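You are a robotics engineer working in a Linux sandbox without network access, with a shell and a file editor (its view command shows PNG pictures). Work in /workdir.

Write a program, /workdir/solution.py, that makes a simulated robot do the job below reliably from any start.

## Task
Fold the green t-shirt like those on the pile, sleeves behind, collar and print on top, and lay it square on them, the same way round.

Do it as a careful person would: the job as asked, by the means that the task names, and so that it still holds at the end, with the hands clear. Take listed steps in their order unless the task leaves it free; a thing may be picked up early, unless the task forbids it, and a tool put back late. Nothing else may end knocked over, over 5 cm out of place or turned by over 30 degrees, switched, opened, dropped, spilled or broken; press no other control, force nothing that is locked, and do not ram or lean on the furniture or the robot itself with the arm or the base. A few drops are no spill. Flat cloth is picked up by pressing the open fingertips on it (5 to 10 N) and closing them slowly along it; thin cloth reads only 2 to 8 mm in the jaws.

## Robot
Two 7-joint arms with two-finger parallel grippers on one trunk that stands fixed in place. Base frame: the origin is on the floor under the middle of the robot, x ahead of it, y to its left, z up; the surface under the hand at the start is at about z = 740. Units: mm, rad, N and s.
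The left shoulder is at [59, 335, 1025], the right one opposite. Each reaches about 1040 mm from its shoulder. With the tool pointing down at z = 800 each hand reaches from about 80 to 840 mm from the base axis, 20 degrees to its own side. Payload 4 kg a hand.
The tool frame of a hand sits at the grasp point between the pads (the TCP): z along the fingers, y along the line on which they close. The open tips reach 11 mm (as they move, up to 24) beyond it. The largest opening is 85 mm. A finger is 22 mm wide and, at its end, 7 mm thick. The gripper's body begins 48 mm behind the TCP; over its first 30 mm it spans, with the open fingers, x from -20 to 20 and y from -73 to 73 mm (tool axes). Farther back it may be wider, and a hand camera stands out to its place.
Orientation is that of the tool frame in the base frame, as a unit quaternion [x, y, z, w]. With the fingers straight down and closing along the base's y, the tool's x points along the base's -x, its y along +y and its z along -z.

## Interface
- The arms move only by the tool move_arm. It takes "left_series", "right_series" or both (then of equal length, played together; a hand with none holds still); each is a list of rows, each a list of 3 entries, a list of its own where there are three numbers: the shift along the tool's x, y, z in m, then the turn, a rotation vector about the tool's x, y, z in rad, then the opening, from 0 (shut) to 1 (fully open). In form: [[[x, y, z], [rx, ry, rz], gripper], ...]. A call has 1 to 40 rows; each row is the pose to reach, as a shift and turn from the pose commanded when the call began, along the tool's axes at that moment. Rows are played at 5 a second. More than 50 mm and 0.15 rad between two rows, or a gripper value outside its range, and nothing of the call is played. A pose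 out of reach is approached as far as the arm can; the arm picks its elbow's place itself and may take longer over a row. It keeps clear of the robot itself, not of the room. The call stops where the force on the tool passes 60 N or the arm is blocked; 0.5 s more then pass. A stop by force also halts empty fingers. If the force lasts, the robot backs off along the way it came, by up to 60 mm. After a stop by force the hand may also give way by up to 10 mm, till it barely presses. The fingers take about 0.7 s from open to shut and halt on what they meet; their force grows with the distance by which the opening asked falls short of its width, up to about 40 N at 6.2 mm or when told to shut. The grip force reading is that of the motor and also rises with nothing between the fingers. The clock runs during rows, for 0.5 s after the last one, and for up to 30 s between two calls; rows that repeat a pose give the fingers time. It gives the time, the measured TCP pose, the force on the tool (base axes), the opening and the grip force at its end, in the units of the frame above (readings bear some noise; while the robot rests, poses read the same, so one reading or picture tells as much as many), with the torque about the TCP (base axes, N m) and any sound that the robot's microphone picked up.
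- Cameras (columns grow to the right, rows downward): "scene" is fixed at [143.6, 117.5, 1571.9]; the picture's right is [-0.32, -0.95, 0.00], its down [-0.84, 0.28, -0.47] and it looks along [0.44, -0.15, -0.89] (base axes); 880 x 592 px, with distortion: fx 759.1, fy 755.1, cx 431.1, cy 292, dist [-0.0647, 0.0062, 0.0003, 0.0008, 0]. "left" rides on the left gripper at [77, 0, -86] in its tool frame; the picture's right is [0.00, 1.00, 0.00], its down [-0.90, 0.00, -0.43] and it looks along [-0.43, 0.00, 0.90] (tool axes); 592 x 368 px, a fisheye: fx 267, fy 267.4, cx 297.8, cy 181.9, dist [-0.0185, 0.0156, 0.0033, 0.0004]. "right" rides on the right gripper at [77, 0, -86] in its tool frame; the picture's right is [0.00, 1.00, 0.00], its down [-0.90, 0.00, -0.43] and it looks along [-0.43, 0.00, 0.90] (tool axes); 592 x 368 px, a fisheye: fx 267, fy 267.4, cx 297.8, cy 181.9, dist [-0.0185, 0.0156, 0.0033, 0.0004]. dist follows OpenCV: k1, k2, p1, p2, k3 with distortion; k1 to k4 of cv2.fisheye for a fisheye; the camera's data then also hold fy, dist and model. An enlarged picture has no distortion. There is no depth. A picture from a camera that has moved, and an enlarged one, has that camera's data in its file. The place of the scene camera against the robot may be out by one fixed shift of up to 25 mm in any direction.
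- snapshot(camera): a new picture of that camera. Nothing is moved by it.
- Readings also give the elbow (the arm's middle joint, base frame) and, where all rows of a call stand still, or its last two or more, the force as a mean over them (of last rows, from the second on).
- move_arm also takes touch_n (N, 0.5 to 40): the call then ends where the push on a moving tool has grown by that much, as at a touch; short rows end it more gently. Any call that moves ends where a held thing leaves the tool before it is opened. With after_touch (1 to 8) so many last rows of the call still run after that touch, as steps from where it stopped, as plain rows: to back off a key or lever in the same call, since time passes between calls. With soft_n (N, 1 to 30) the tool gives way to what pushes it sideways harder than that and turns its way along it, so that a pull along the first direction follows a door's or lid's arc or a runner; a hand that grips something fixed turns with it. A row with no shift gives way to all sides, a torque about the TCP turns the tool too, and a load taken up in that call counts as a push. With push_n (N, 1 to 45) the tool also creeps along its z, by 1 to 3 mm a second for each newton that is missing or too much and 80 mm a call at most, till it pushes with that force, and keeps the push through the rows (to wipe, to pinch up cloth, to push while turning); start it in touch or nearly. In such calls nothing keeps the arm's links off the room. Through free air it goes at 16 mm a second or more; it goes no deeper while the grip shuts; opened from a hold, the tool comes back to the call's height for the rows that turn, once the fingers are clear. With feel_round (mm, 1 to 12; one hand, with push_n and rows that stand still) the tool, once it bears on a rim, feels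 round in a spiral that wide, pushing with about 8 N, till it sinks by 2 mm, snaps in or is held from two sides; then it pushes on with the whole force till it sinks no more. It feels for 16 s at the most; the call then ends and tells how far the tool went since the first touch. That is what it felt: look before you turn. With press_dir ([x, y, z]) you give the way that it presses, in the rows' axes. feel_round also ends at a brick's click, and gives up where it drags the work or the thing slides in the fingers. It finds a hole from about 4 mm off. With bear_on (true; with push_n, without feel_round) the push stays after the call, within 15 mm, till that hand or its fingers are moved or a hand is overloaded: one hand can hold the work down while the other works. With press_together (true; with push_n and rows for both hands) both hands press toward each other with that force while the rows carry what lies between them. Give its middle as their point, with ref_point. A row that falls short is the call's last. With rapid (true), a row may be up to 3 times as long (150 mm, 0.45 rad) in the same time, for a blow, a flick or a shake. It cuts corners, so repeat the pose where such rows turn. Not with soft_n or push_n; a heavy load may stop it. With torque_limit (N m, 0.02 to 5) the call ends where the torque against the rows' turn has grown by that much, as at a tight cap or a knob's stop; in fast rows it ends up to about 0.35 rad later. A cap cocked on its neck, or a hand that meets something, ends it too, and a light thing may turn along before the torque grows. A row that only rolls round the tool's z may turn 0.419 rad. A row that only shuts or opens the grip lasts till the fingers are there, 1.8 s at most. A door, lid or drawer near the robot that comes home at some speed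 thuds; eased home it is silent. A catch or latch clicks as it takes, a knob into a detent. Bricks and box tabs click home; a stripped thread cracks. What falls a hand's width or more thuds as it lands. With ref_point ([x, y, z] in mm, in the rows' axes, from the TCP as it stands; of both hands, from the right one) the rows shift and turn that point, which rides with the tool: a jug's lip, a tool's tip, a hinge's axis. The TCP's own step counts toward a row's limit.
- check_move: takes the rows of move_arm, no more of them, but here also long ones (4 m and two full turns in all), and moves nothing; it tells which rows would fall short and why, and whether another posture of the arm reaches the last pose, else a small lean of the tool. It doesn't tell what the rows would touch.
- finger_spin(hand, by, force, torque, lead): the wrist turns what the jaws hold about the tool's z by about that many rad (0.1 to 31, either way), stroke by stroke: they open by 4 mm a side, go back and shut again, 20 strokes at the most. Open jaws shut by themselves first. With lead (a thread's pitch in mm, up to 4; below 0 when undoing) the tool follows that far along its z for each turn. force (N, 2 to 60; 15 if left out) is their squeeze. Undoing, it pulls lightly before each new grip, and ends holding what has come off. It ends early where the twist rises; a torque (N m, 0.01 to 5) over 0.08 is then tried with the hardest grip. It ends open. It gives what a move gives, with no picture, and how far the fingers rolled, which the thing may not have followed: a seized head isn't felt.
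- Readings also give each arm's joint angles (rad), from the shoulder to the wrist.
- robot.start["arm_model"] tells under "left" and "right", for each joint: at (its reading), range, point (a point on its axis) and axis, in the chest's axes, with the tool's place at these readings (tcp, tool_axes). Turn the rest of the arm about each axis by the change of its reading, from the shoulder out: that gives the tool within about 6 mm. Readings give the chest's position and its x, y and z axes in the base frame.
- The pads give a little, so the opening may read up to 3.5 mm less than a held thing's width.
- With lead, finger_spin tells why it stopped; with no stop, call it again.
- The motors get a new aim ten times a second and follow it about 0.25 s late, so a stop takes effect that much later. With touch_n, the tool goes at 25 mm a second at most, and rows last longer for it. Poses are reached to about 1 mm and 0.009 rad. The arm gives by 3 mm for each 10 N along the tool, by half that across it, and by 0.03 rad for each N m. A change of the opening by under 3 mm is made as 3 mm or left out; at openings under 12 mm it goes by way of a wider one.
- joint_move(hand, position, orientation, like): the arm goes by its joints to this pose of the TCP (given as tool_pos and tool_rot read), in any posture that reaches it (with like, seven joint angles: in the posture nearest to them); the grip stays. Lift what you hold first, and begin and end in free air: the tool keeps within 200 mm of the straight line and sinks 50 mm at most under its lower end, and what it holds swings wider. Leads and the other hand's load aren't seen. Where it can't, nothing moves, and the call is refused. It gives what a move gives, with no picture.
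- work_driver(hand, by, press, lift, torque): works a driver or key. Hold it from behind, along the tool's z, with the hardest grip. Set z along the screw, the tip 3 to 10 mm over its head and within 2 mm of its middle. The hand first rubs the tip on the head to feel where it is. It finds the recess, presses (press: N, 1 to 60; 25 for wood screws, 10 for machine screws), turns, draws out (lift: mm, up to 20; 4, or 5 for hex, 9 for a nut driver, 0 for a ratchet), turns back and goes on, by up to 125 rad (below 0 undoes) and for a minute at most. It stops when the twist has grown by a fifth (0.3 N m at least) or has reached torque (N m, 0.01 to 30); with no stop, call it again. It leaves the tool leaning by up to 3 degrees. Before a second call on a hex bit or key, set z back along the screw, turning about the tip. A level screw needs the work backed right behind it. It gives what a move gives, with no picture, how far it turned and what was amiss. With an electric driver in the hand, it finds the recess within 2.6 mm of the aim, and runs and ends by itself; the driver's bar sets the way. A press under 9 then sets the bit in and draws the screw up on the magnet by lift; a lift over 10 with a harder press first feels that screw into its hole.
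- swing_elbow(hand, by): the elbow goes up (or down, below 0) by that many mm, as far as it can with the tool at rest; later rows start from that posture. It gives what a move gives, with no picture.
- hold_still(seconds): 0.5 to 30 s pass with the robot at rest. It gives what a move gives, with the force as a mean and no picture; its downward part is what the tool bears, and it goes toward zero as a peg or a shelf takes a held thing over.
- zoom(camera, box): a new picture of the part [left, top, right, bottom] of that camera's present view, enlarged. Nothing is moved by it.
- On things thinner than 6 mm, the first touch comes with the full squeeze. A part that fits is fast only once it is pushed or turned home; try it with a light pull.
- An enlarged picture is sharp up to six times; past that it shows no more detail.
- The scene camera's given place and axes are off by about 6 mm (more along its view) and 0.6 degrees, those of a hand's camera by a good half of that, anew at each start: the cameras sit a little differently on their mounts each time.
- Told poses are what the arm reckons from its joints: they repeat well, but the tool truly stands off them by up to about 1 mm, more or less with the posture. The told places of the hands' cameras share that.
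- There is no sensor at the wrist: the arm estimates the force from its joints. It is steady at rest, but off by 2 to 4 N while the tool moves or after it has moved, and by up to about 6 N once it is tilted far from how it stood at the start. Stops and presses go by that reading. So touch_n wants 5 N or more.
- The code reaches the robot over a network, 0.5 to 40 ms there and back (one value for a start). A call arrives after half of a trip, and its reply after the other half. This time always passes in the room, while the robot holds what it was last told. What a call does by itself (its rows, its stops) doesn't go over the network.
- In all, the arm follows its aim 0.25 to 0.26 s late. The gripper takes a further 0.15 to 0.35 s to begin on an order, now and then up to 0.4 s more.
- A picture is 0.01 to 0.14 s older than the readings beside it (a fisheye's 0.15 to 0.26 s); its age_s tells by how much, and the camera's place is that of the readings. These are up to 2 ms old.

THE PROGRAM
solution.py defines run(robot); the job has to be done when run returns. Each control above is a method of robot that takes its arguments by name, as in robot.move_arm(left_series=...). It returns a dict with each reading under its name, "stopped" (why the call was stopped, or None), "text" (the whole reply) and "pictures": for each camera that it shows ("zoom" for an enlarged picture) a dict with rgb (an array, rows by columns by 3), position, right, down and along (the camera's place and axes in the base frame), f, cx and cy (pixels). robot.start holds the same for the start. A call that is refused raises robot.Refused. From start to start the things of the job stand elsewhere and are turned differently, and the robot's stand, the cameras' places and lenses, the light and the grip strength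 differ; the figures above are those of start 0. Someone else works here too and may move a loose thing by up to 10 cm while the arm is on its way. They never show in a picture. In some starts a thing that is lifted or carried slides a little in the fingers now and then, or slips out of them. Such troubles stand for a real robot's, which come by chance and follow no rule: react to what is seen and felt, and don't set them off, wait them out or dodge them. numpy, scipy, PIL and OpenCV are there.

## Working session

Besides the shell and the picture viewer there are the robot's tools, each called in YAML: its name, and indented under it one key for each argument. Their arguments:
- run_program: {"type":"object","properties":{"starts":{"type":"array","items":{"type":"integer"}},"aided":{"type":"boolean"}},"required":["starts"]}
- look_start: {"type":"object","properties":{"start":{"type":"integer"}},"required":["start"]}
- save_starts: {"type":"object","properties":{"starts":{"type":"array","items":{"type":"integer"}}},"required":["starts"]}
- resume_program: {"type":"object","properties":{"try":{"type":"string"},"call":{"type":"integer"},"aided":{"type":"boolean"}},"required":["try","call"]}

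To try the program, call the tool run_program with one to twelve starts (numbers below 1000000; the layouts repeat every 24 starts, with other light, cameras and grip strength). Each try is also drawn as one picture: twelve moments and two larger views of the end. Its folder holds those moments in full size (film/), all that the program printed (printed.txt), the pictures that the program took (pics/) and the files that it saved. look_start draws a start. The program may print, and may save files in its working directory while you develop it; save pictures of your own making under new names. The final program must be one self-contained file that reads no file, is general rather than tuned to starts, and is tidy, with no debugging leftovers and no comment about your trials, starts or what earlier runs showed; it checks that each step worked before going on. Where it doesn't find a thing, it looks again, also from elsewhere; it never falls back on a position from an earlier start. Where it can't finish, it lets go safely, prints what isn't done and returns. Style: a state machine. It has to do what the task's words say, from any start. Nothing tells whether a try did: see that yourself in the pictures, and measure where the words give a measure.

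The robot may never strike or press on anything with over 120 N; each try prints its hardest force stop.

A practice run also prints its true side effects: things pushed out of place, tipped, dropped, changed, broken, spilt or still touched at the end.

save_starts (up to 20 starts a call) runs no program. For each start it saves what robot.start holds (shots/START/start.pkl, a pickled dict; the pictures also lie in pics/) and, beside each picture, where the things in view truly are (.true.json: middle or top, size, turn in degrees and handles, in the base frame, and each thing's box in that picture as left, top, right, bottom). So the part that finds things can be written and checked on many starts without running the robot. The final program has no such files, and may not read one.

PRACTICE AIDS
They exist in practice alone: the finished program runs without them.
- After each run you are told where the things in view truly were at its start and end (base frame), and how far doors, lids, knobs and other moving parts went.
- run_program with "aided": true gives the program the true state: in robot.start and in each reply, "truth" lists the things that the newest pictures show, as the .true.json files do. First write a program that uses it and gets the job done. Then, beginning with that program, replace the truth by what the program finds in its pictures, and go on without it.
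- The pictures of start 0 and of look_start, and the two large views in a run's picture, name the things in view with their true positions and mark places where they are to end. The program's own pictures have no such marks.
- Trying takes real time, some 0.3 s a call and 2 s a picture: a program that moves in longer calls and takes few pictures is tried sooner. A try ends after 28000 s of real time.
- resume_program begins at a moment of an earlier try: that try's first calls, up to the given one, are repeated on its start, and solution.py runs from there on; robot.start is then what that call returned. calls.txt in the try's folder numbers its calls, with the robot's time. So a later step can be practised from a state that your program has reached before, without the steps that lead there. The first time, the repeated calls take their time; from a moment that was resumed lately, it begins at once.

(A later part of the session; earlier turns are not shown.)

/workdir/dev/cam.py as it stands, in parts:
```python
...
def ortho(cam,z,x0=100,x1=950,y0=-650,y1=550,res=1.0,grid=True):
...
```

View /workdir/pics/o.png

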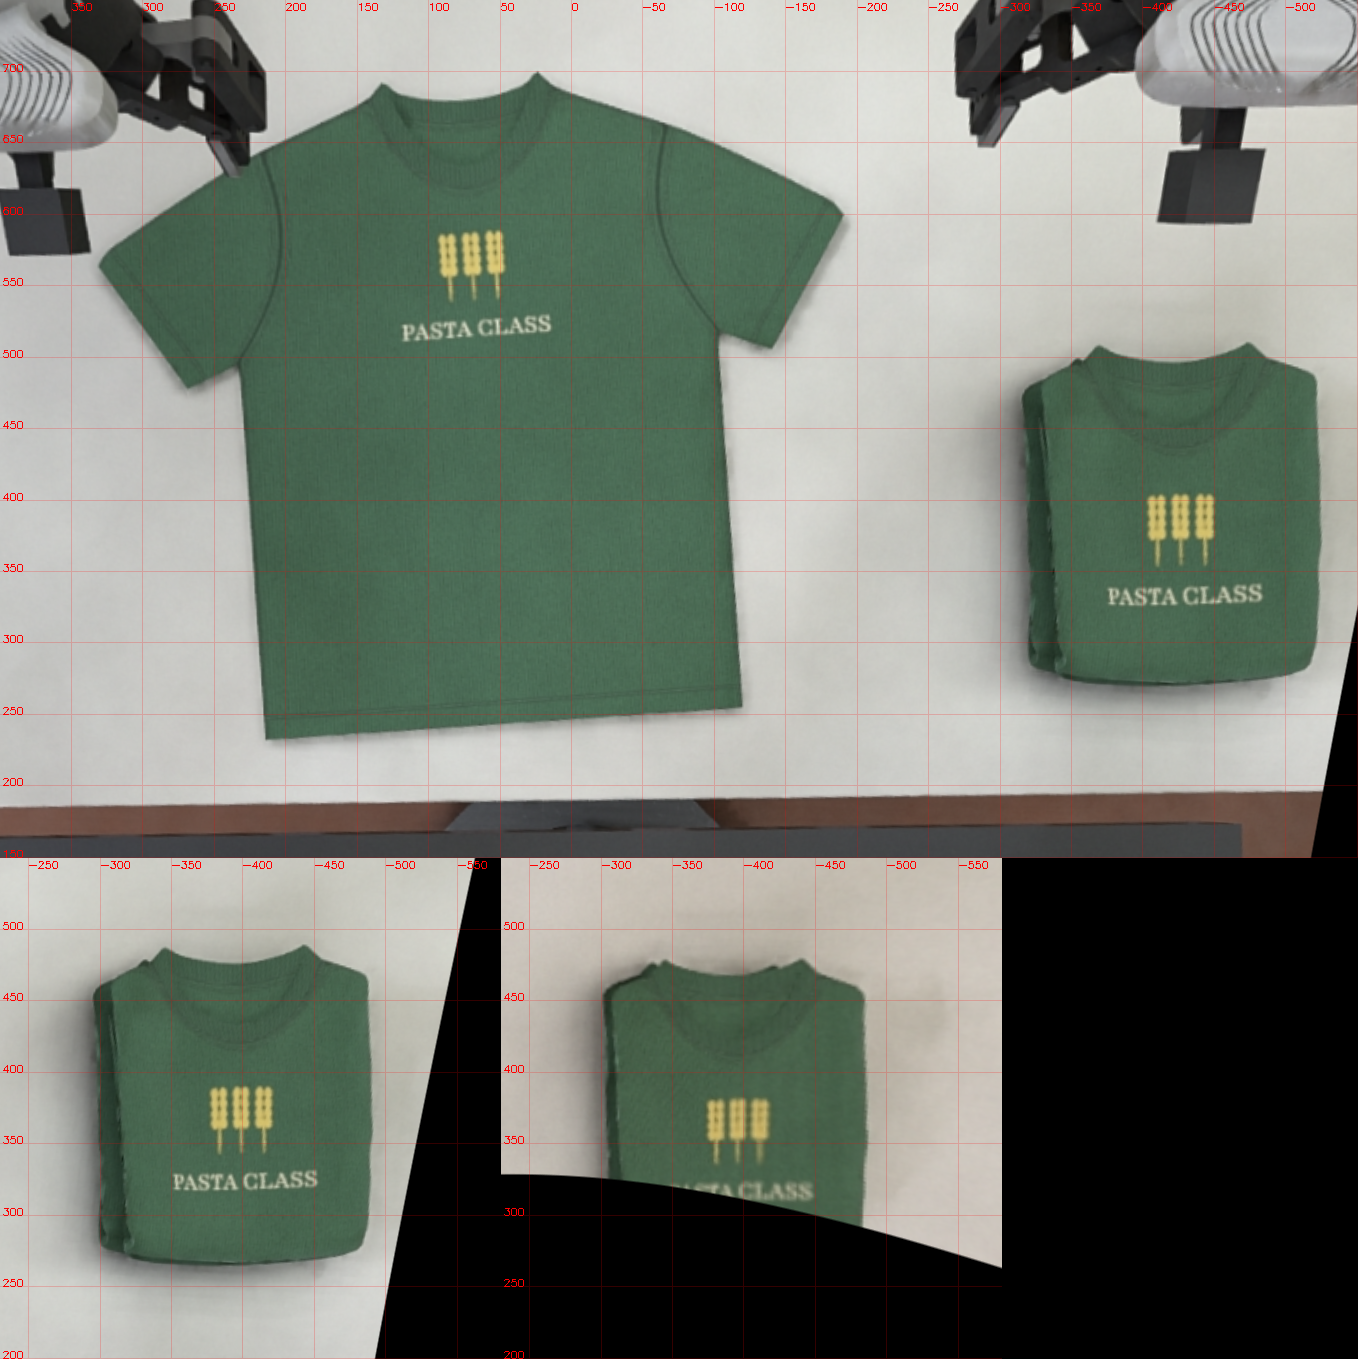

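```bash
cd /workdir; cat > dev/base.py <<'E'
import time
import numpy as np
import cv2
from scipy.spatial.transform import Rotation as Rot

HANDS = ("left", "right")
DOWN = Rot.from_quat([0, 1, 0, 0])
def tool(yaw=0.0, lean=(0, 0)):
    """tool down, turned by yaw; lean = horizontal vector (rad) toward which the fingers point"""
    return Rot.from_rotvec([lean[1], -lean[0], 0]) * Rot.from_rotvec([0, 0, yaw]) * DOWN

class Arms:
    def __init__(self, robot):
        self.robot = robot
        self.r = robot.start
        self.grip = {h: (1.0 if self.r[h + "_grip_width"] > 80 else 0.0 if self.r[h+"_grip_force"]>15 else self.r[h + "_grip_width"]/85) for h in HANDS}
        self.t0 = time.time()
    def pos(self, h): return np.array(self.r[h + "_tool_pos"], float)
    def rot(self, h): return Rot.from_quat(self.r[h + "_tool_rot"])
    def log(self, tag):
        r = self.r
        print("%-10s t=%.1f real=%.0f stop=%s" % (tag, r["time"], time.time() - self.t0, r["stopped"]), " | ".join(
            "%s p=%s F=%s w=%.1f g=%.0f" % (h[0], np.round(self.pos(h), 1), r[h + "_ft_force"], r[h + "_grip_width"], r[h + "_grip_force"]) for h in HANDS), flush=True)
    def rows(self, h, poses):
        p0, inv = self.pos(h), self.rot(h).inv()
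        return [[(inv.apply(p - p0) / 1000).tolist(), (inv * R).as_rotvec().tolist(), float(g)] for p, R, g in poses]
    def play(self, paths, tag="", **kw):
        n = max(len(p) for p in paths.values())
        paths = {h: list(p) + [p[-1]] * (n - len(p)) for h, p in paths.items()}
        for i in range(0, n, 40):
            self.r = self.robot.move_arm(**{h + "_series": self.rows(h, p[i:i + 40]) for h, p in paths.items()}, **kw)
            for h, p in paths.items(): self.grip[h] = p[i:i + 40][-1][2]
            self.log(tag)
            if self.r["stopped"]: 
                print(self.r["text"]); break
        return self.r
    def path(self, ways, step=40.0, turn=0.12, least=1):
        """ways: hand -> list of (pos, rot, grip); same count for both hands"""
        cur = {h: (self.pos(h), self.rot(h), self.grip[h]) for h in ways}
        out = {h: [] for h in ways}
        for k in range(len(next(iter(ways.values())))):
            nxt = {h: tuple(c if w is None else w for c, w in zip(cur[h], ways[h][k])) for h in ways}
            n = max(max(least, np.linalg.norm(nxt[h][0] - cur[h][0]) / step, (cur[h][1].inv() * nxt[h][1]).magnitude() / turn) for h in ways)
            n = int(np.ceil(n))
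            for h in ways:
                (p, R, g), (q, S, e) = cur[h], nxt[h]
                d = (R.inv() * S).as_rotvec()
                out[h] += [(p + (q - p) * t, R * Rot.from_rotvec(d * t), min(1, max(0, g + (e - g) * t))) for t in np.arange(1, n + 1) / n]
            cur = nxt
        return out
    def go(self, ways, tag="", step=40.0, turn=0.12, least=1, **kw):
        return self.play(self.path(ways, step, turn, least), tag, **kw)
    def snap(self, *cams):
        out = [self.robot.snapshot(camera=c)["pictures"][c] for c in cams]
        return out
E
cat > dev/e1.py <<'E'
def run(robot):
    A = Arms(robot)
    t = [x for x in robot.start["truth"] if x["name"] == "green t-shirt"][0]
    neck = np.array(t["neck"][:2]); c = np.array(t["centre"][:2])
    u = (neck - c) / np.linalg.norm(neck - c); v = np.array([-u[1], u[0]]); yaw = np.arctan2(u[1], u[0])
    P = lambda a, b, z: np.r_[neck + a * u + b * v, z]
    R = tool(yaw)
    a = {"left": -22, "right": -418}
    A.go({h: [(P(a[h], 90, 860), R, 0.5), (P(a[h], 90, 772), R, 0.5)] for h in HANDS}, "above")
    print(A.r.keys(), A.r["pictures"].keys())
    A.go({h: [(None, None, 0.5)] for h in HANDS}, "press", least=6, push_n=7)
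    print(A.r["text"])
    A.snap("left", "right")
    A.go({h: [(None, None, 0.0)] for h in HANDS}, "close", least=12, push_n=7)
    print(A.r["text"])
    A.snap("left", "right")
    A.go({h: [(P(a[h], 80, 860), R, 0)] for h in HANDS}, "lift", step=20)
    A.snap("left", "right", "scene")
    A.go({h: [(P(a[h], -60, 1140), R, 0)] for h in HANDS}, "lift2", step=25)
    A.snap("left", "right", "scene")
E
cat dev/base.py dev/e1.py > solution.py
```

```text
(no output)
```

run_program:
  starts: [15]
  aided: true

```text
start 15: the program ran to its end; ended at 17 s after 15 calls; force stops 0; side effects: shirt is still touched; picture: runs/003_start15/film.png
truly, at the start (base frame, mm): green t-shirt middle [470.0, 64.0, 742.0], its own corners (two of the hem, then the upper outer ends) [[230.0, 217.0, 742.0], [248.0, -116.0, 742.0], [599.0, -182.0, 743.0], [571.0, 322.0, 743.0]], the middle of its top edge [673.0, 75.0, 742.0], 100% lying open; folded green t-shirt middle [371.0, -399.0, 792.0], turned -90.0 degrees; folded green t-shirt middle [377.0, -405.0, 771.0], turned -89.0 degrees; folded green t-shirt middle [380.0, -400.0, 750.0], turned -91.0 degrees
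truly, at the end (base frame, mm): green t-shirt middle [466.0, 39.0, 933.0], its own corners (two of the hem, then the upper outer ends) [[237.0, 30.0, 997.0], [237.0, 14.0, 817.0], [573.0, -13.0, 741.0], [577.0, 65.0, 890.0]], the middle of its top edge [669.0, 55.0, 956.0], 14% lying open
t axes', 'truth', 'pictures']) dict_keys([])
press      t=6.1 real=21 stop=None l p=[646.3 163.4 763.7] F=[-1.7, 0.2, 6.7] w=42.8 g=0 | r p=[251.1 143.7 764.9] F=[0.1, -0.5, 6.8] w=36.4 g=0
time: 6.1
left_tool_pos: [646.3, 163.4, 763.7]
left_tool_rot: [-0.026, 1.0, -0.001, 0.003]
left_ft_force: [-1.7, 0.2, 6.7]
left_mean force: [-1.08, -0.06, 3.9]
left_wrist_torque: [-0.01, -0.29, -0.07]
left_grip_width: 42.8
left_grip_force: 0.5
left_joint angles: [0.014, 1.075, -0.579, 1.182, 0.592, 1.042, 2.45]
left_elbow: [428.9, 331.9, 1227.9]
right_tool_pos: [251.1, 143.7, 764.9]
right_tool_rot: [-0.028, 1.0, 0.002, 0.002]
right_ft_force: [0.1, -0.5, 6.8]
right_mean force: [-0.37, -1.4, 6.06]
right_wrist_torque: [0.08, -0.09, -0.04]
right_grip_width: 36.4
right_grip_force: 0.1
right_joint angles: [0.759, 0.969, -0.75, 1.606, 0.808, 0.897, 1.377]
right_elbow: [315.0, -98.1, 1266.0]
left joints allow a turn about the tool's z of: [0.698, -6.283]
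right joints allow a turn about the tool's z of: [5.585, -1.92]
chest position: [-0.0, -0.0, 1025.0]
chest axes: [[1.0, 0.0, 0.0002], [0.0, 1.0, 0.0], [-0.0002, 0.0, 1.0]]
close      t=12.0 real=65 stop=None l p=[646.7 162.3 765.8] F=[-1.4, -0.9, 6.7] w=3.7 g=19 | r p=[251.  143.4 766.1] F=[1.5, -1.7, 7.0] w=3.7 g=15
time: 12.0
left_tool_pos: [646.7, 162.3, 765.8]
left_tool_rot: [-0.028, 1.0, 0.001, 0.001]
left_ft_force: [-1.4, -0.9, 6.7]
left_mean force: [-0.92, -0.32, 7.34]
left_wrist_torque: [0.08, -0.32, -0.06]
left_grip_width: 3.7
left_grip_force: 18.9
left_joint angles: [0.017, 1.075, -0.579, 1.173, 0.59, 1.052, 2.449]
left_elbow: [428.8, 330.0, 1228.0]
right_tool_pos: [251.0, 143.4, 766.1]
right_tool_rot: [-0.024, 1.0, 0.003, 0.002]
right_ft_force: [1.5, -1.7, 7.0]
right_mean force: [0.7, -1.48, 7.46]
right_wrist_torque: [0.16, 0.01, -0.02]
right_grip_width: 3.7
right_grip_force: 14.9
right_joint angles: [0.757, 0.967, -0.75, 1.606, 0.805, 0.897, 1.375]
right_elbow: [315.0, -99.0, 1267.1]
left joints allow a turn about the tool's z of: [0.698, -6.283]
right joints allow a turn about the tool's z of: [5.585, -1.92]
chest position: [-0.0, -0.1, 1025.0]
chest axes: [[1.0, 0.0, 0.0002], [0.0, 1.0, 0.0001], [-0.0002, -0.0001, 1.0]]
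lift       t=13.6 real=77 stop=None l p=[645.8 155.2 855.7] F=[-1.6, 0.4, -0.7] w=3.7 g=19 | r p=[251.5 131.  857.1] F=[0.2, -1.9, -1.0] w=3.7 g=15
lift2      t=16.5 real=97 stop=None l p=[ 651.7   56.1 1051.7] F=[0.0, 0.3, 0.3] w=3.7 g=19 | r p=[ 256.4   24.7 1075. ] F=[0.1, 0.3, -1.4] w=3.7 g=15
```

View /workdir/runs/003_start15/film.png

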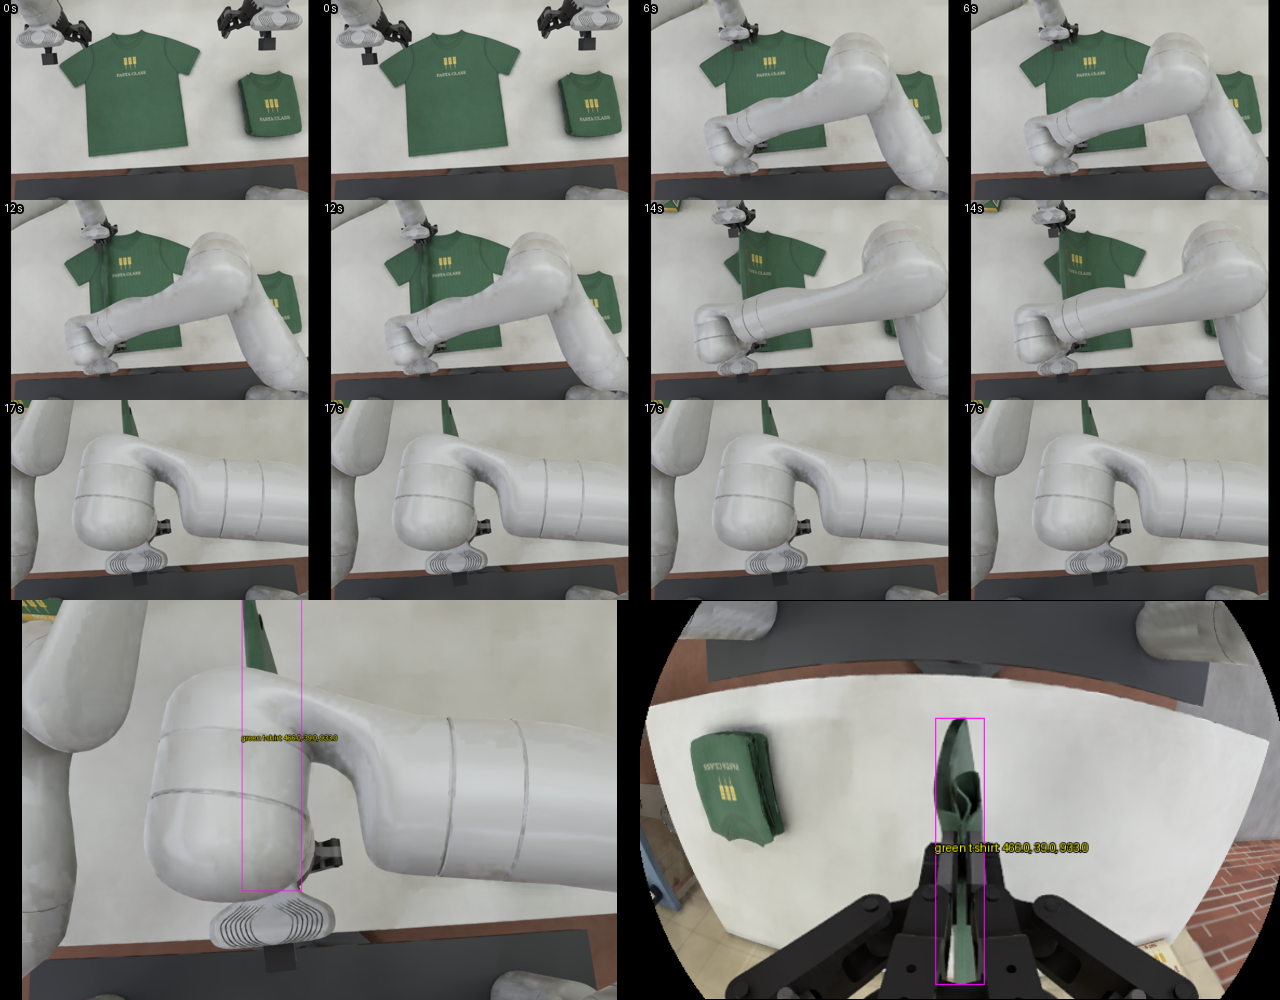

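```bash
cd /workdir/runs/003_start15; ls . pics film; cat calls.txt | cut -c1-200; head -5 printed.txt | cut -c1-400
```

```text
.:
calls.txt
film
film.png
pics
printed.txt
solution.py

film:
00_0s.png
01_0s.png
02_6s.png
03_6s.png
04_12s.png
05_12s.png
06_14s.png
07_14s.png
08_17s.png
09_17s.png
10_17s.png
11_17s.png

pics:
000_left.json
000_left.png
000_right.json
000_right.png
000_scene.json
000_scene.png
004_left.json
004_left.png
005_right.json
005_right.png
008_left.json
008_left.png
009_right.json
009_right.png
011_left.json
011_left.png
012_right.json
012_right.png
013_scene.json
013_scene.png
015_left.json
015_left.png
016_right.json
016_right.png
017_scene.json
017_scene.png
1 3.7 s move_arm
2 6.1 s move_arm
3 6.1 s snapshot
4 6.1 s snapshot
5 12.0 s move_arm
6 12.0 s snapshot
7 12.1 s snapshot
8 13.6 s move_arm
9 13.6 s snapshot
10 13.6 s snapshot
11 13.6 s snapshot
12 16.5 s move_arm
13 16.5 s snapshot
14 16.5 s snapshot
15 16.5 s snapshot
above      t=3.7 real=4 stop=None l p=[645.5 163.2 772.1] F=[0.3, 0.2, 1.0] w=42.5 g=0 | r p=[250.7 142.4 772.4] F=[1.0, -0.1, -1.4] w=42.8 g=0
dict_keys(['stopped', 'text', 'time', 'left_tool_pos', 'left_tool_rot', 'left_ft_force', 'left_wrist_torque', 'left_grip_width', 'left_grip_force', 'left_joint angles', 'left_elbow', 'right_tool_pos', 'right_tool_rot', 'right_ft_force', 'right_wrist_torque', 'right_grip_width', 'right_grip_force', 'right_joint angles', 'right_elbow', "left joints allow a turn about the tool's z of", "right joints 
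press      t=6.1 real=21 stop=None l p=[646.3 163.4 763.7] F=[-1.7, 0.2, 6.7] w=42.8 g=0 | r p=[251.1 143.7 764.9] F=[0.1, -0.5, 6.8] w=36.4 g=0
time: 6.1
left_tool_pos: [646.3, 163.4, 763.7]
```

```bash
cd /workdir; cat > dev/mont.py <<'E'
import sys,glob,cv2,numpy as np,os
d=sys.argv[1]; pat=sys.argv[2] if len(sys.argv)>2 else '*'; cols=int(sys.argv[3]) if len(sys.argv)>3 else 3
lo=int(sys.argv[4]) if len(sys.argv)>4 else 1; hi=int(sys.argv[5]) if len(sys.argv)>5 else 9999
fs=[f for f in sorted(glob.glob(f'{d}/pics/*{pat}.png')) if lo<=int(os.path.basename(f)[:3])<=hi]
ims=[]
for f in fs:
    im=cv2.imread(f); s=min(520/im.shape[1],350/im.shape[0]); im=cv2.resize(im,None,fx=s,fy=s,interpolation=cv2.INTER_AREA)
    c=np.zeros((350,520,3),np.uint8); c[:im.shape[0],:im.shape[1]]=im[:350,:520]
    cv2.putText(c,os.path.basename(f)[:-4],(5,18),0,0.6,(0,0,255),2); ims.append(c)
while len(ims)%cols: ims.append(np.zeros_like(ims[0]))
cv2.imwrite('/workdir/pics/m.png',np.vstack([np.hstack(ims[i:i+cols]) for i in range(0,len(ims),cols)]))
E
python3 dev/mont.py runs/003_start15 t 2
```

```text
(no output)
```

View /workdir/pics/m.png

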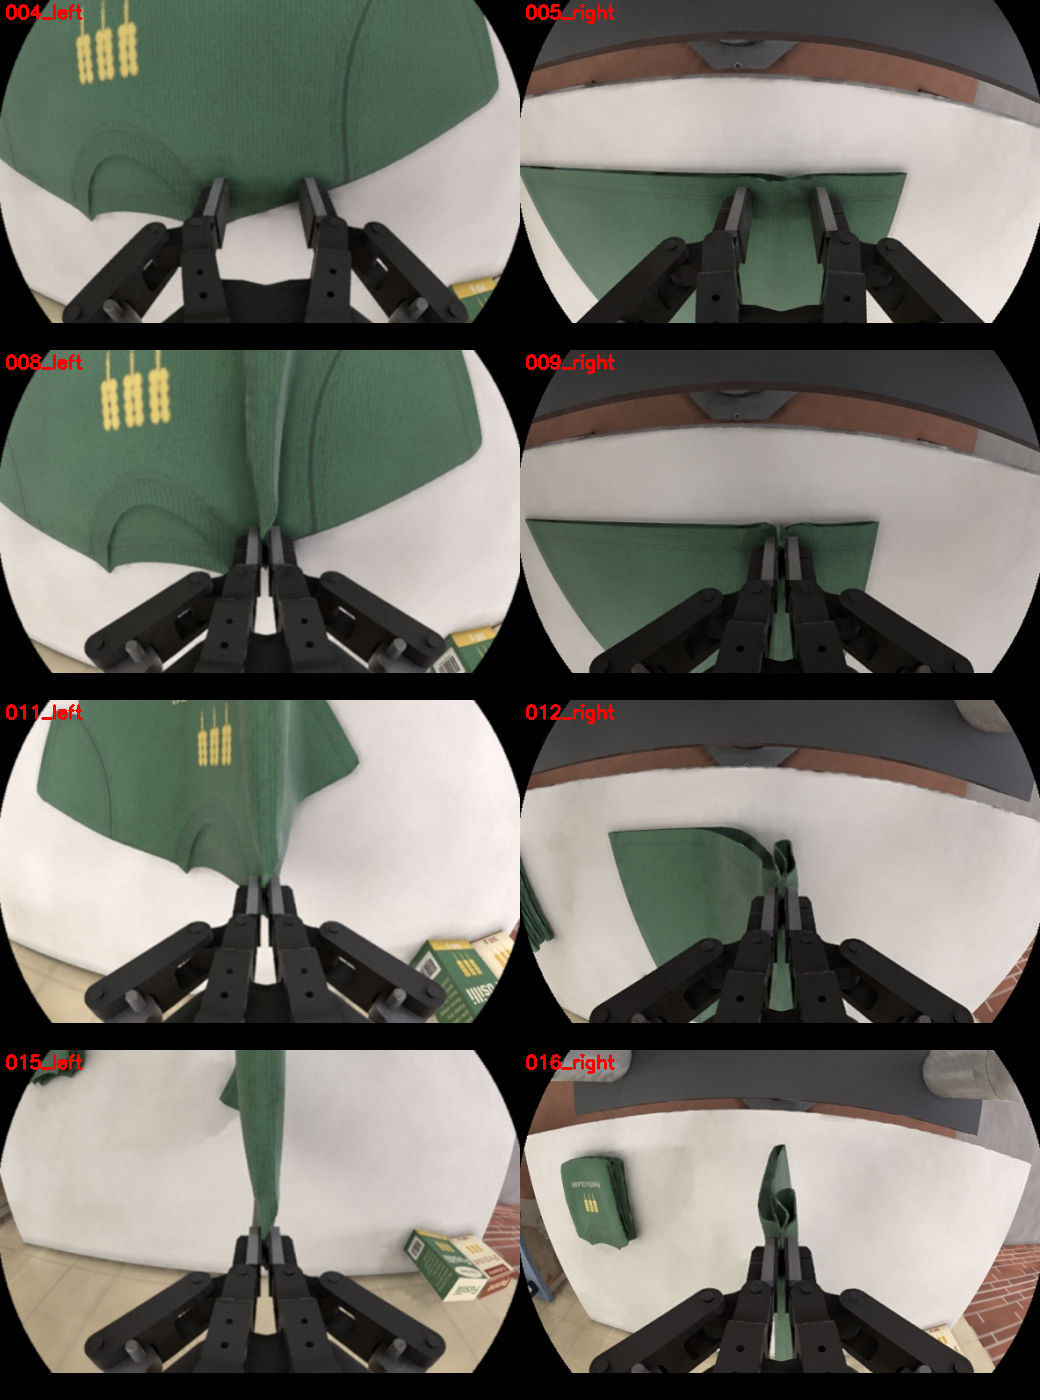

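```bash
cd /workdir; cat > dev/e2.py <<'E'
def run(robot):
    A = Arms(robot)
    t = [x for x in robot.start["truth"] if x["name"] == "green t-shirt"][0]
    neck = np.array(t["neck"][:2]); c = np.array(t["centre"][:2])
    u = (neck - c) / np.linalg.norm(neck - c); v = np.array([-u[1], u[0]]); yaw = np.arctan2(u[1], u[0])
    P = lambda a, b, z: np.r_[neck + a * u + b * v, z]
    off = {"left": 0, "right": -np.pi}
    a = {"left": -22, "right": -418}
    A.go({"right": [(None, tool(-1.6), 0.5), (None, tool(yaw - np.pi), 0.5)]}, "turn", turn=0.4)
    A.go({h: [(P(a[h], 92, 860), tool(yaw + off[h]), 0.5), (P(a[h], 92, 769), None, 0.5)] for h in HANDS}, "above")
    A.go({h: [(None, None, 0.5)] for h in HANDS}, "press", least=4, push_n=7)
    A.go({h: [(None, None, 0.0)] for h in HANDS}, "close", least=5, push_n=7)
    half = 199
    sg = {"left": 1, "right": -1}
    def line(mid, ang, z, lean=0.0, g=0.0):
        d = np.array([np.cos(ang), np.sin(ang)]); n = np.array([d[1], -d[0]])
        return {h: (np.r_[mid + sg[h] * half * d, z], tool(ang + off[h], n * lean), g) for h in HANDS}
    def go(ls, tag, **kw):
        A.go({h: [l[h] for l in ls] for h in HANDS}, tag, **kw)
    m0 = P(-220, 92, 0)[:2]; Q = np.pi / 2
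    X = 500; Y = 60
    m1 = np.array([X + 10, Y])
    ls = [line(m0 - 30 * v, yaw, 880), line(m0 - 70 * v, yaw, 980)]
    mm = m0 - 70 * v
    for s in np.linspace(0, 1, 9)[1:]:
        ls.append(line(mm + (m1 - mm) * s, yaw + (Q - yaw) * s, 980 + 140 * min(1, s * 1.3)))
    go(ls, "lift", step=30)
    A.snap("scene", "left")
    go([line(np.array([X + 18, Y]), Q, 764 + 334), line(np.array([X + 18 + 175, Y]), Q, 764 + 159)], "flap", step=20)
    A.snap("scene", "left")
    go([line(np.array([X + 135, Y]), Q, 764 + 138, 0.15), line(np.array([X + 80, Y]), Q, 764 + 100, 0.35)], "back1", step=20)
    A.snap("scene", "left")
    go([line(np.array([X + 30, Y]), Q, 764 + 50, 0.6), line(np.array([X, Y]), Q, 775, 0.8)], "back2", step=20)
    A.snap("scene", "left", "right")
    go([line(np.array([X, Y]), Q, 775, 0.8, 0.25), line(np.array([X-40, Y]), Q, 815, 0.8, 0.25), line(np.array([X-40, Y]), Q, 900, 0.4, 0.25)], "release", step=20)
    A.go({"left": [(np.array([520, 400, 1000]), tool(0), 0.5)], "right": [(np.array([520, -300, 1000]), tool(-Q), 0.5)]}, "clear")
    A.snap("scene", "left", "right")
E
cat dev/base.py dev/e2.py > solution.py
```

```text
(no output)
```

run_program:
  starts: [15]
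  aided: true

```text
start 15: the program ran to its end; ended at 38 s after 22 calls; force stops 0; side effects: none; picture: runs/004_start15/film.png
truly, at the start (base frame, mm): green t-shirt middle [470.0, 64.0, 742.0], its own corners (two of the hem, then the upper outer ends) [[230.0, 217.0, 742.0], [248.0, -116.0, 742.0], [599.0, -182.0, 743.0], [571.0, 322.0, 743.0]], the middle of its top edge [673.0, 75.0, 742.0], 100% lying open; folded green t-shirt middle [371.0, -399.0, 792.0], turned -90.0 degrees; folded green t-shirt middle [377.0, -405.0, 771.0], turned -89.0 degrees; folded green t-shirt middle [380.0, -400.0, 750.0], turned -91.0 degrees
truly, at the end (base frame, mm): green t-shirt middle [587.0, 78.0, 748.0], its own corners (two of the hem, then the upper outer ends) [[563.0, -154.0, 742.0], [591.0, -147.0, 741.0], [525.0, 173.0, 741.0], [652.0, 190.0, 746.0]], the middle of its top edge [591.0, 278.0, 742.0], 50% lying open; folded green t-shirt middle [371.0, -399.0, 792.0], turned -90.0 degrees; folded green t-shirt middle [377.0, -405.0, 771.0], turned -89.0 degrees; folded green t-shirt middle [380.0, -400.0, 750.0], turned -91.0 degrees; fusilli box middle [837.0, 480.0, 832.0], turned -99.0 degrees; penne box middle [845.0, 620.0, 832.0], turned -83.0 degrees
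turn       t=3.0 real=4 stop=None l p=[ 502.6  206.8 1011.5] F=[-1.0, -1.0, 0.6] w=85.3 g=0 | r p=[ 489.1 -236.2 1056.3] F=[0.8, 0.4, -0.9] w=42.5 g=0
above      t=6.7 real=8 stop=None l p=[646.  164.9 769.8] F=[2.0, 0.3, 1.2] w=42.8 g=0 | r p=[249.6 144.1 769.5] F=[-0.1, -1.1, -0.1] w=42.5 g=0
press      t=8.0 real=17 stop=None l p=[646. 165. 764.] F=[-1.2, 0.5, 3.6] w=43.2 g=0 | r p=[249.6 145.  763.7] F=[-0.2, -1.5, 10.3] w=43.2 g=1
close      t=15.5 real=69 stop=None l p=[646.9 164.  766.2] F=[-0.8, -0.2, 7.1] w=6.1 g=4 | r p=[250.3 145.2 765.8] F=[1.4, -2.0, 7.8] w=7.5 g=4
lift       t=20.8 real=101 stop=None l p=[ 509.4  259.8 1116.2] F=[0.9, 0.2, 1.1] w=3.7 g=21 | r p=[ 511.3 -139.4 1115. ] F=[0.2, -1.2, -1.9] w=4.1 g=21
flap       t=24.4 real=123 stop=None l p=[692.6 258.7 922.6] F=[1.0, -0.3, 0.1] w=3.7 g=21 | r p=[ 693.5 -137.1  924.9] F=[1.2, -1.7, -0.7] w=4.1 g=21
back1      t=26.5 real=138 stop=None l p=[579.7 259.1 864.7] F=[1.7, -0.6, -0.5] w=3.7 g=21 | r p=[ 580.5 -138.5  863.5] F=[2.0, -0.6, 0.8] w=3.7 g=21
back2      t=32.5 real=179 stop=None l p=[501.5 257.9 774.5] F=[1.6, -1.4, -0.1] w=3.7 g=20 | r p=[ 499.7 -139.3  775. ] F=[2.1, -2.2, 1.2] w=3.7 g=21
release    t=33.8 real=194 stop=None l p=[501.6 258.1 774.3] F=[1.4, -0.7, -0.7] w=21.8 g=0 | r p=[ 499.8 -139.3  775. ] F=[1.1, -2.0, 1.9] w=21.8 g=0
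clear      t=37.5 real=203 stop=None l p=[519.8 400.2 999.9] F=[0.0, 0.3, -0.2] w=41.5 g=0 | r p=[ 518.6 -299.6  999.7] F=[0.6, -2.1, -0.2] w=41.1 g=0
```

```bash
cd /workdir; python3 dev/mont.py runs/004_start15 '' 3; cat runs/004_start15/calls.txt | tr '\n' ';'
```

```text
1 3.0 s move_arm;2 6.7 s move_arm;3 8.0 s move_arm;4 15.5 s move_arm;5 20.8 s move_arm;6 20.8 s snapshot;7 20.9 s snapshot;8 24.4 s move_arm;9 24.4 s snapshot;10 24.4 s snapshot;11 26.5 s move_arm;12 26.6 s snapshot;13 26.6 s snapshot;14 32.5 s move_arm;15 32.5 s snapshot;16 32.5 s snapshot;17 32.6 s snapshot;18 33.8 s move_arm;19 37.5 s move_arm;20 37.5 s snapshot;21 37.5 s snapshot;22 37.5 s snapshot;
```

View /workdir/pics/m.png

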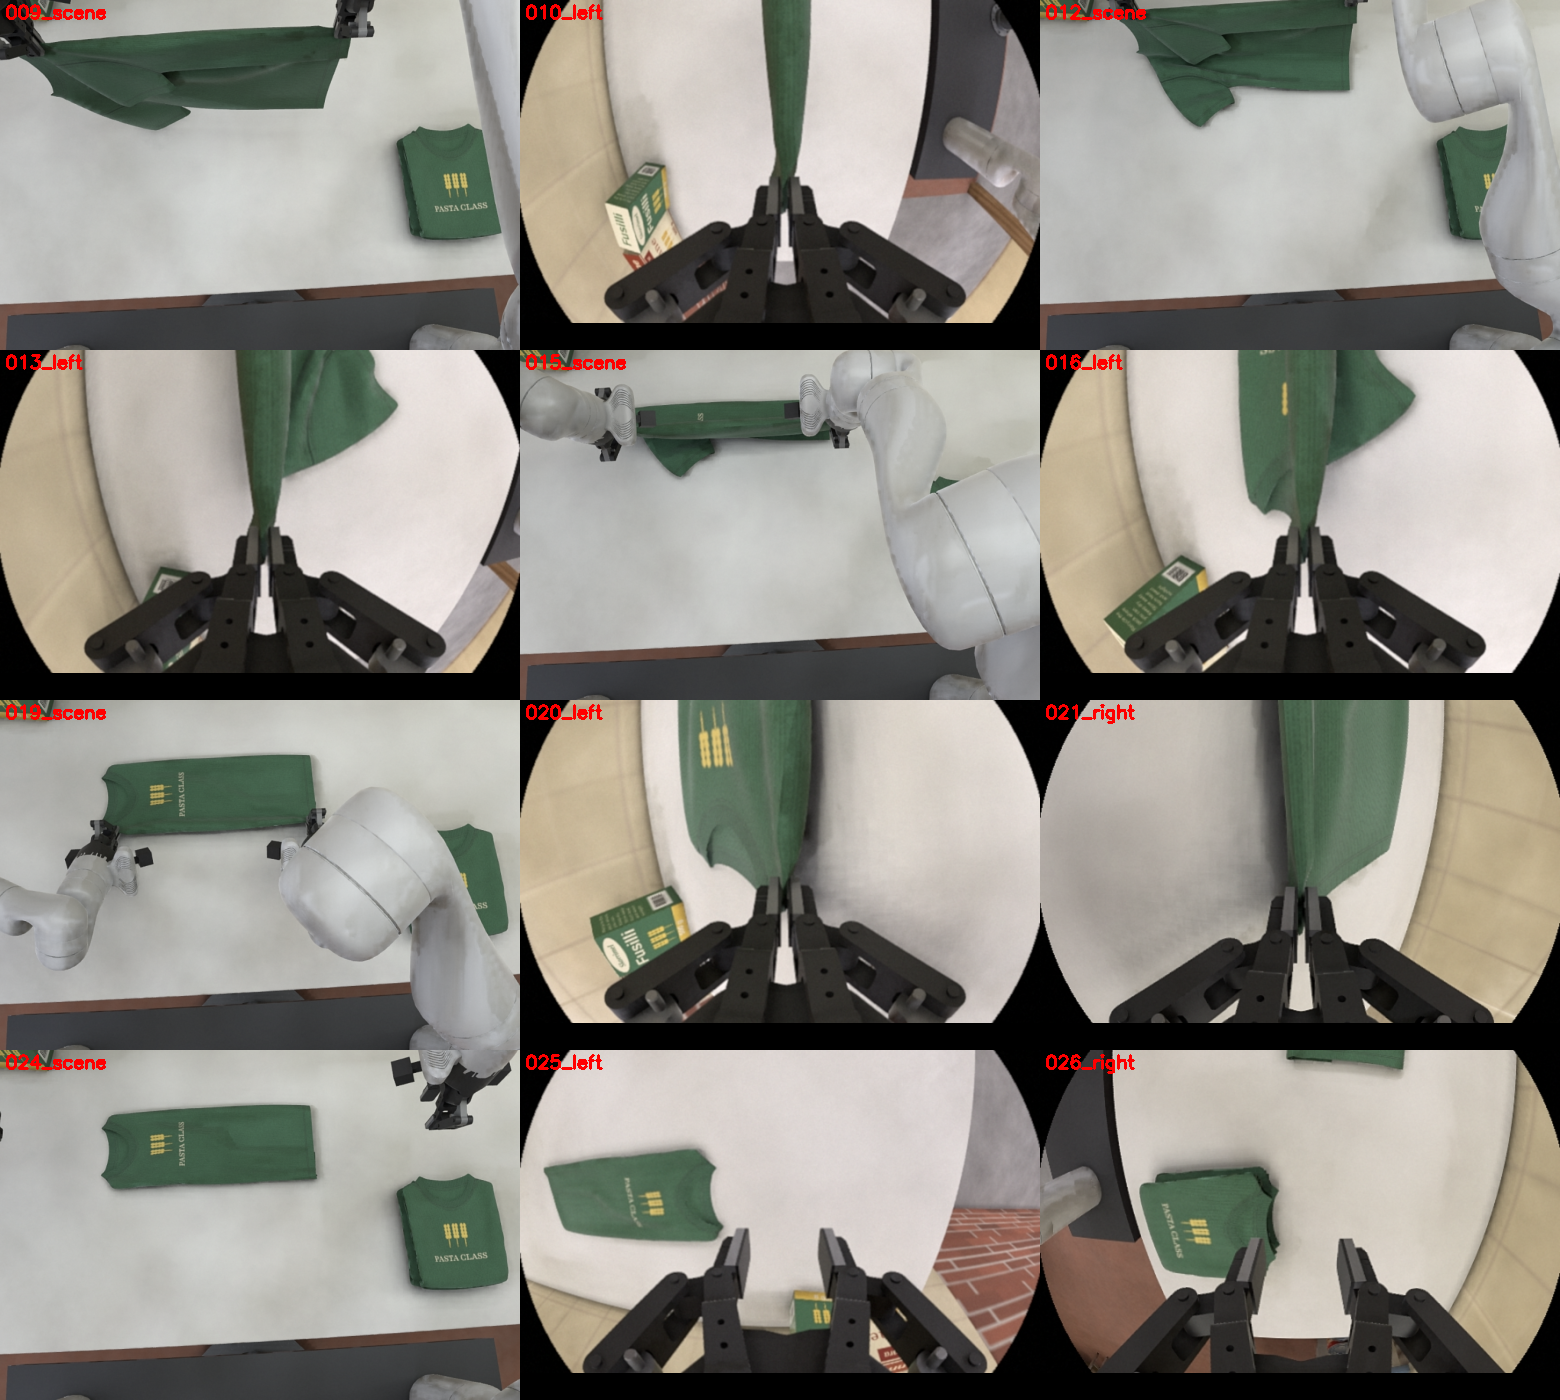

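```bash
cd /workdir; cat >> dev/cam.py <<'E'
import json
def load(f):
    c=json.load(open(f[:-4]+'.json')); c['rgb']=cv2.imread(f)[...,::-1]; return c
E
python3 - <<'E'
import sys; sys.path.insert(0,'dev')
from cam import *
a=ortho(load('runs/004_start15/pics/024_scene.png'),748,x0=450,x1=750,y0=-220,y1=350,res=0.5)
b=ortho(load('runs/004_start15/pics/012_scene.png'),742,x0=450,x1=750,y0=-220,y1=350,res=0.5)
cv2.imwrite('pics/o.png',np.vstack([a,b]))
E
cat runs/004_start15/printed.txt | tail -5 | cut -c1-200
```

```text
flap       t=24.4 real=123 stop=None l p=[692.6 258.7 922.6] F=[1.0, -0.3, 0.1] w=3.7 g=21 | r p=[ 693.5 -137.1  924.9] F=[1.2, -1.7, -0.7] w=4.1 g=21
back1      t=26.5 real=138 stop=None l p=[579.7 259.1 864.7] F=[1.7, -0.6, -0.5] w=3.7 g=21 | r p=[ 580.5 -138.5  863.5] F=[2.0, -0.6, 0.8] w=3.7 g=21
back2      t=32.5 real=179 stop=None l p=[501.5 257.9 774.5] F=[1.6, -1.4, -0.1] w=3.7 g=20 | r p=[ 499.7 -139.3  775. ] F=[2.1, -2.2, 1.2] w=3.7 g=21
release    t=33.8 real=194 stop=None l p=[501.6 258.1 774.3] F=[1.4, -0.7, -0.7] w=21.8 g=0 | r p=[ 499.8 -139.3  775. ] F=[1.1, -2.0, 1.9] w=21.8 g=0
clear      t=37.5 real=203 stop=None l p=[519.8 400.2 999.9] F=[0.0, 0.3, -0.2] w=41.5 g=0 | r p=[ 518.6 -299.6  999.7] F=[0.6, -2.1, -0.2] w=41.1 g=0
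```

View /workdir/pics/o.png

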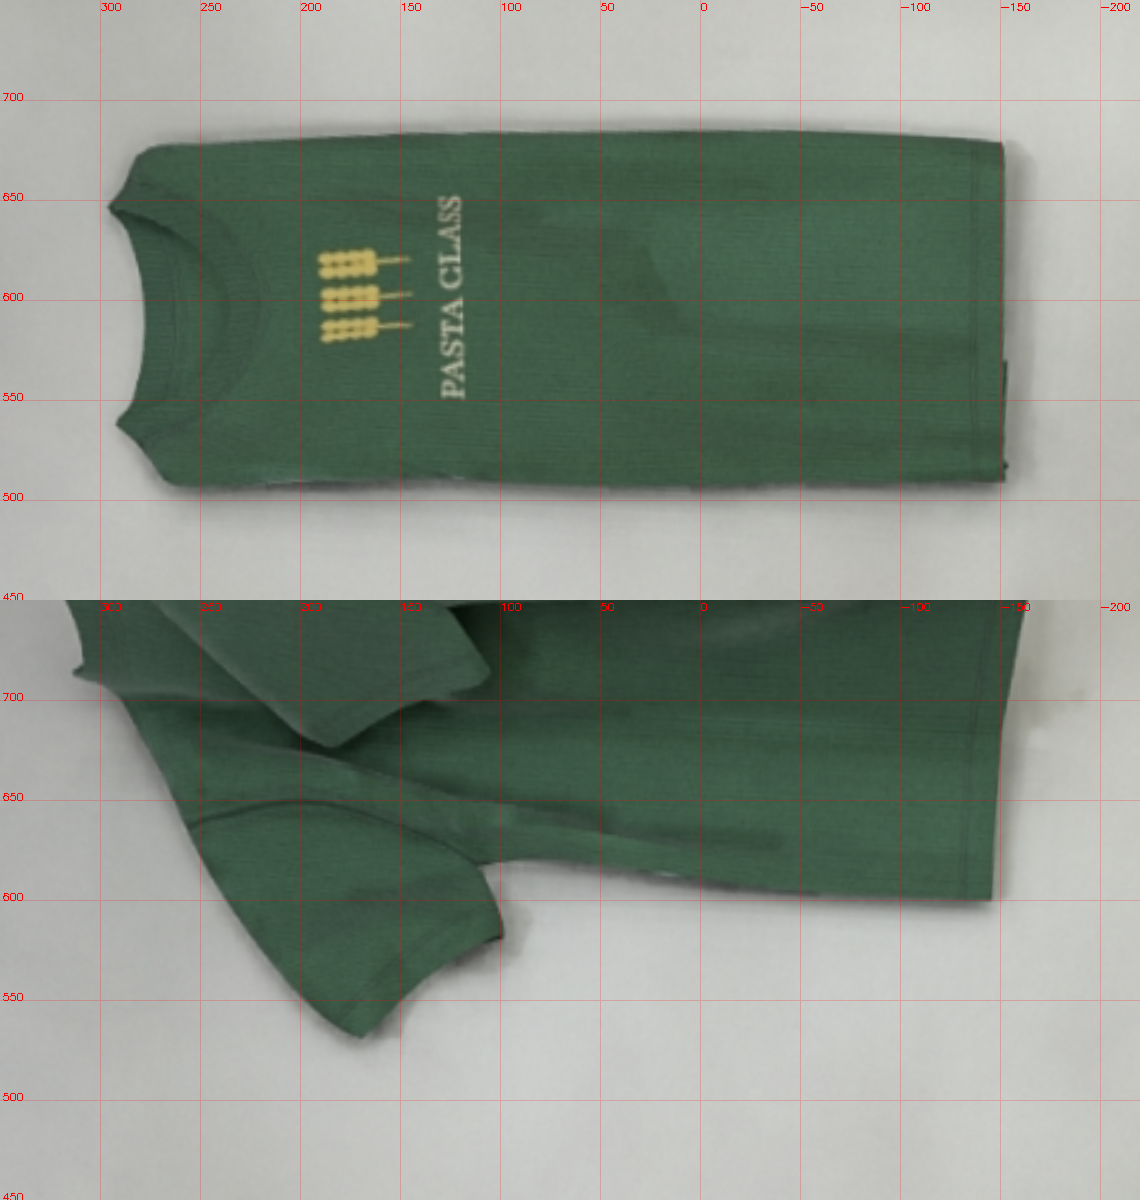

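```bash
cd /workdir; cat > dev/e3.py <<'E'
def run(robot):
    A = Arms(robot)
    h = "right"; Q = np.pi / 2
    def go(ls, tag, **kw):
        A.go({h: [(np.array(p, float), R, g) for p, R, g in ls]}, tag, **kw)
        print("   ", [l for l in A.r["text"].split("\n") if not l.startswith(("left", "right", "chest", "time"))])
    for x, y in [(281, -399), (281, -349), (281, -449), (270, -349)]:
      for yw in (-Q, -3*Q+0.01):
        for lean in (0, 0.15, 0.3):
            rows = A.rows(h, [(np.array([486., y, 1050]), tool(yw), 0.5), (np.array([x, y, 835.]), tool(yw, (lean, 0)), 0.5)])
            print(x, y, round(yw,1), lean, robot.check_move(right_series=rows)["text"][:300])
    G = 0.7
    go([((592, 66, 880), tool(0), G), ((592, 66, 775), tool(0), G)], "above")
    A.go({h: [(None, None, G)]}, "press", least=5, push_n=7)
    A.go({h: [(None, None, 0.0)]}, "close", least=4, push_n=7)
    A.snap("scene", "right")
    go([((592, 66, 880), tool(0), 0), ((560, 66, 1000), tool(0), 0)], "lift", step=25)
    A.snap("scene", "right")
    go([((520, -100, 1060), tool(-Q), 0)], "lift", step=25)
    A.go({"left": [(np.array([560., 300, 900]), tool(0, (0, -0.6)), 0.5)]}, "cam")
    A.snap("scene", "right", "left")
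    go([((486, -399, 1060), tool(-Q), 0)], "carry", step=25)
    A.snap("scene", "right")
    go([((486, -399, 1025), tool(-Q), 0), ((380, -399, 935), tool(-Q), 0)], "lay", step=20)
    A.snap("scene", "right")
    go([((310, -399, 870), tool(-Q), 0), ((283, -399, 835), tool(-Q), 0)], "lay", step=20)
    A.snap("scene", "right")
    go([((283, -399, 835), tool(-Q), 0.4)], "open", step=20)
    go([((283, -399, 920), tool(-Q), 0.4), ((420, -399, 1100), tool(-Q), 1)], "up", step=30)
    A.snap("scene", "right")
E
cat dev/base.py dev/e3.py > solution.py
```

```text
(no output)
```

resume_program:
  try: "004_start15"
  call: 22
  aided: true

```text
start 15: the program ran to its end; ended at 71 s after 50 calls; force stops 0; side effects: none; picture: runs/005_start15/film.png
truly, at the start (base frame, mm): green t-shirt middle [470.0, 64.0, 742.0], its own corners (two of the hem, then the upper outer ends) [[230.0, 217.0, 742.0], [248.0, -116.0, 742.0], [599.0, -182.0, 743.0], [571.0, 322.0, 743.0]], the middle of its top edge [673.0, 75.0, 742.0], 100% lying open; folded green t-shirt middle [371.0, -399.0, 792.0], turned -90.0 degrees; folded green t-shirt middle [377.0, -405.0, 771.0], turned -89.0 degrees; folded green t-shirt middle [380.0, -400.0, 750.0], turned -91.0 degrees
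truly, at the end (base frame, mm): green t-shirt middle [367.0, -401.0, 821.0], its own corners (two of the hem, then the upper outer ends) [[452.0, -367.0, 808.0], [459.0, -396.0, 812.0], [410.0, -360.0, 823.0], [392.0, -449.0, 845.0]], the middle of its top edge [458.0, -442.0, 809.0], 22% lying open; folded green t-shirt middle [371.0, -399.0, 792.0], turned -90.0 degrees; folded green t-shirt middle [377.0, -405.0, 771.0], turned -89.0 degrees; fusilli box middle [837.0, 480.0, 832.0], turned -99.0 degrees; folded green t-shirt middle [380.0, -400.0, 750.0], turned -91.0 degrees; penne box middle [845.0, 620.0, 832.0], turned -83.0 degrees
ld fall short: row 2 (row 2: joint 4 at its end (1 is at the shoulder); short by 68.0 mm and 0.052 rad; no clear posture reaches the last pose from here; it does with the tool turned by [0.0, 0.262, 0.0] rad about the base axes)
270 -349 -4.7 0 every row is in reach
270 -349 -4.7 0.15 right hand would fall short: row 2 (row 2: joint 4 at its end (1 is at the shoulder); short by 44.0 mm and 0.017 rad; no clear posture reaches the last pose from here; it does with the tool turned by [-0.192, 0.192, -0.035] rad about the base axes)
270 -349 -4.7 0.3 right hand would fall short: row 2 (row 2: joint 4 at its end (1 is at the shoulder); short by 72.0 mm and 0.105 rad; no clear posture reaches the last pose from here; it does with the tool turned by [0.0, 0.262, 0.0] rad about the base axes)
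above      t=41.9 real=19 stop=None l p=[519.6 400.2 999.9] F=[0.2, -0.8, -0.5] w=41.5 g=0 | r p=[593.   65.9 774.8] F=[1.1, 0.1, -0.7] w=60.5 g=0
    []
press      t=44.1 real=35 stop=None l p=[ 519.5  400.2 1000. ] F=[0.1, -0.8, -0.5] w=41.5 g=0 | r p=[593.9  66.8 763.1] F=[-0.1, 0.3, 5.1] w=59.5 g=1
close      t=51.7 real=101 stop=None l p=[ 519.4  400.2 1000. ] F=[0.1, -0.7, -0.5] w=41.5 g=0 | r p=[594.7  68.3 768. ] F=[-0.5, 2.0, 7.3] w=6.8 g=12
lift       t=54.2 real=123 stop=None l p=[519.6 400.2 999.9] F=[0.1, -0.7, -0.5] w=41.5 g=0 | r p=[559.4  65.1 994.6] F=[0.9, 0.0, -2.3] w=5.1 g=21
    []
lift       t=57.6 real=152 stop=None l p=[519.6 400.2 999.9] F=[0.3, -1.1, -0.4] w=41.5 g=0 | r p=[ 521.3  -99.9 1060.5] F=[0.6, -0.6, -1.3] w=4.4 g=20
    []
cam        t=59.3 real=162 stop=None l p=[559.8 299.2 899.7] F=[-0.7, 0.0, 0.3] w=41.5 g=0 | r p=[ 521.3  -99.7 1060.2] F=[1.3, -2.0, 0.4] w=4.4 g=21
carry      t=62.5 real=189 stop=None l p=[559.8 299.7 899.9] F=[-0.6, -0.1, 0.4] w=41.5 g=0 | r p=[ 484.7 -399.  1059.3] F=[0.4, 1.1, 0.8] w=4.4 g=21
    []
lay        t=64.9 real=211 stop=None l p=[559.8 299.7 899.9] F=[0.1, -0.1, 0.4] w=41.5 g=0 | r p=[ 380.3 -398.7  935.3] F=[-0.3, -2.5, 0.4] w=4.4 g=21
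    []
lay        t=67.0 real=235 stop=None l p=[559.8 299.7 899.9] F=[0.2, -0.2, 0.3] w=41.5 g=0 | r p=[ 284.4 -399.5  835.9] F=[3.0, 1.2, 5.6] w=4.8 g=21
    []
open       t=68.3 real=249 stop=None l p=[559.8 299.7 899.9] F=[0.2, -0.3, 0.4] w=41.5 g=0 | r p=[ 281.4 -398.6  833.6] F=[-0.7, 0.4, 0.2] w=33.7 g=0
    []
up         t=71.0 real=258 stop=None l p=[559.8 299.6 900. ] F=[-0.6, -0.6, 0.4] w=41.5 g=0 | r p=[ 419.6 -398.4 1100.1] F=[1.8, 0.1, 0.3] w=85.3 g=0
    []
```

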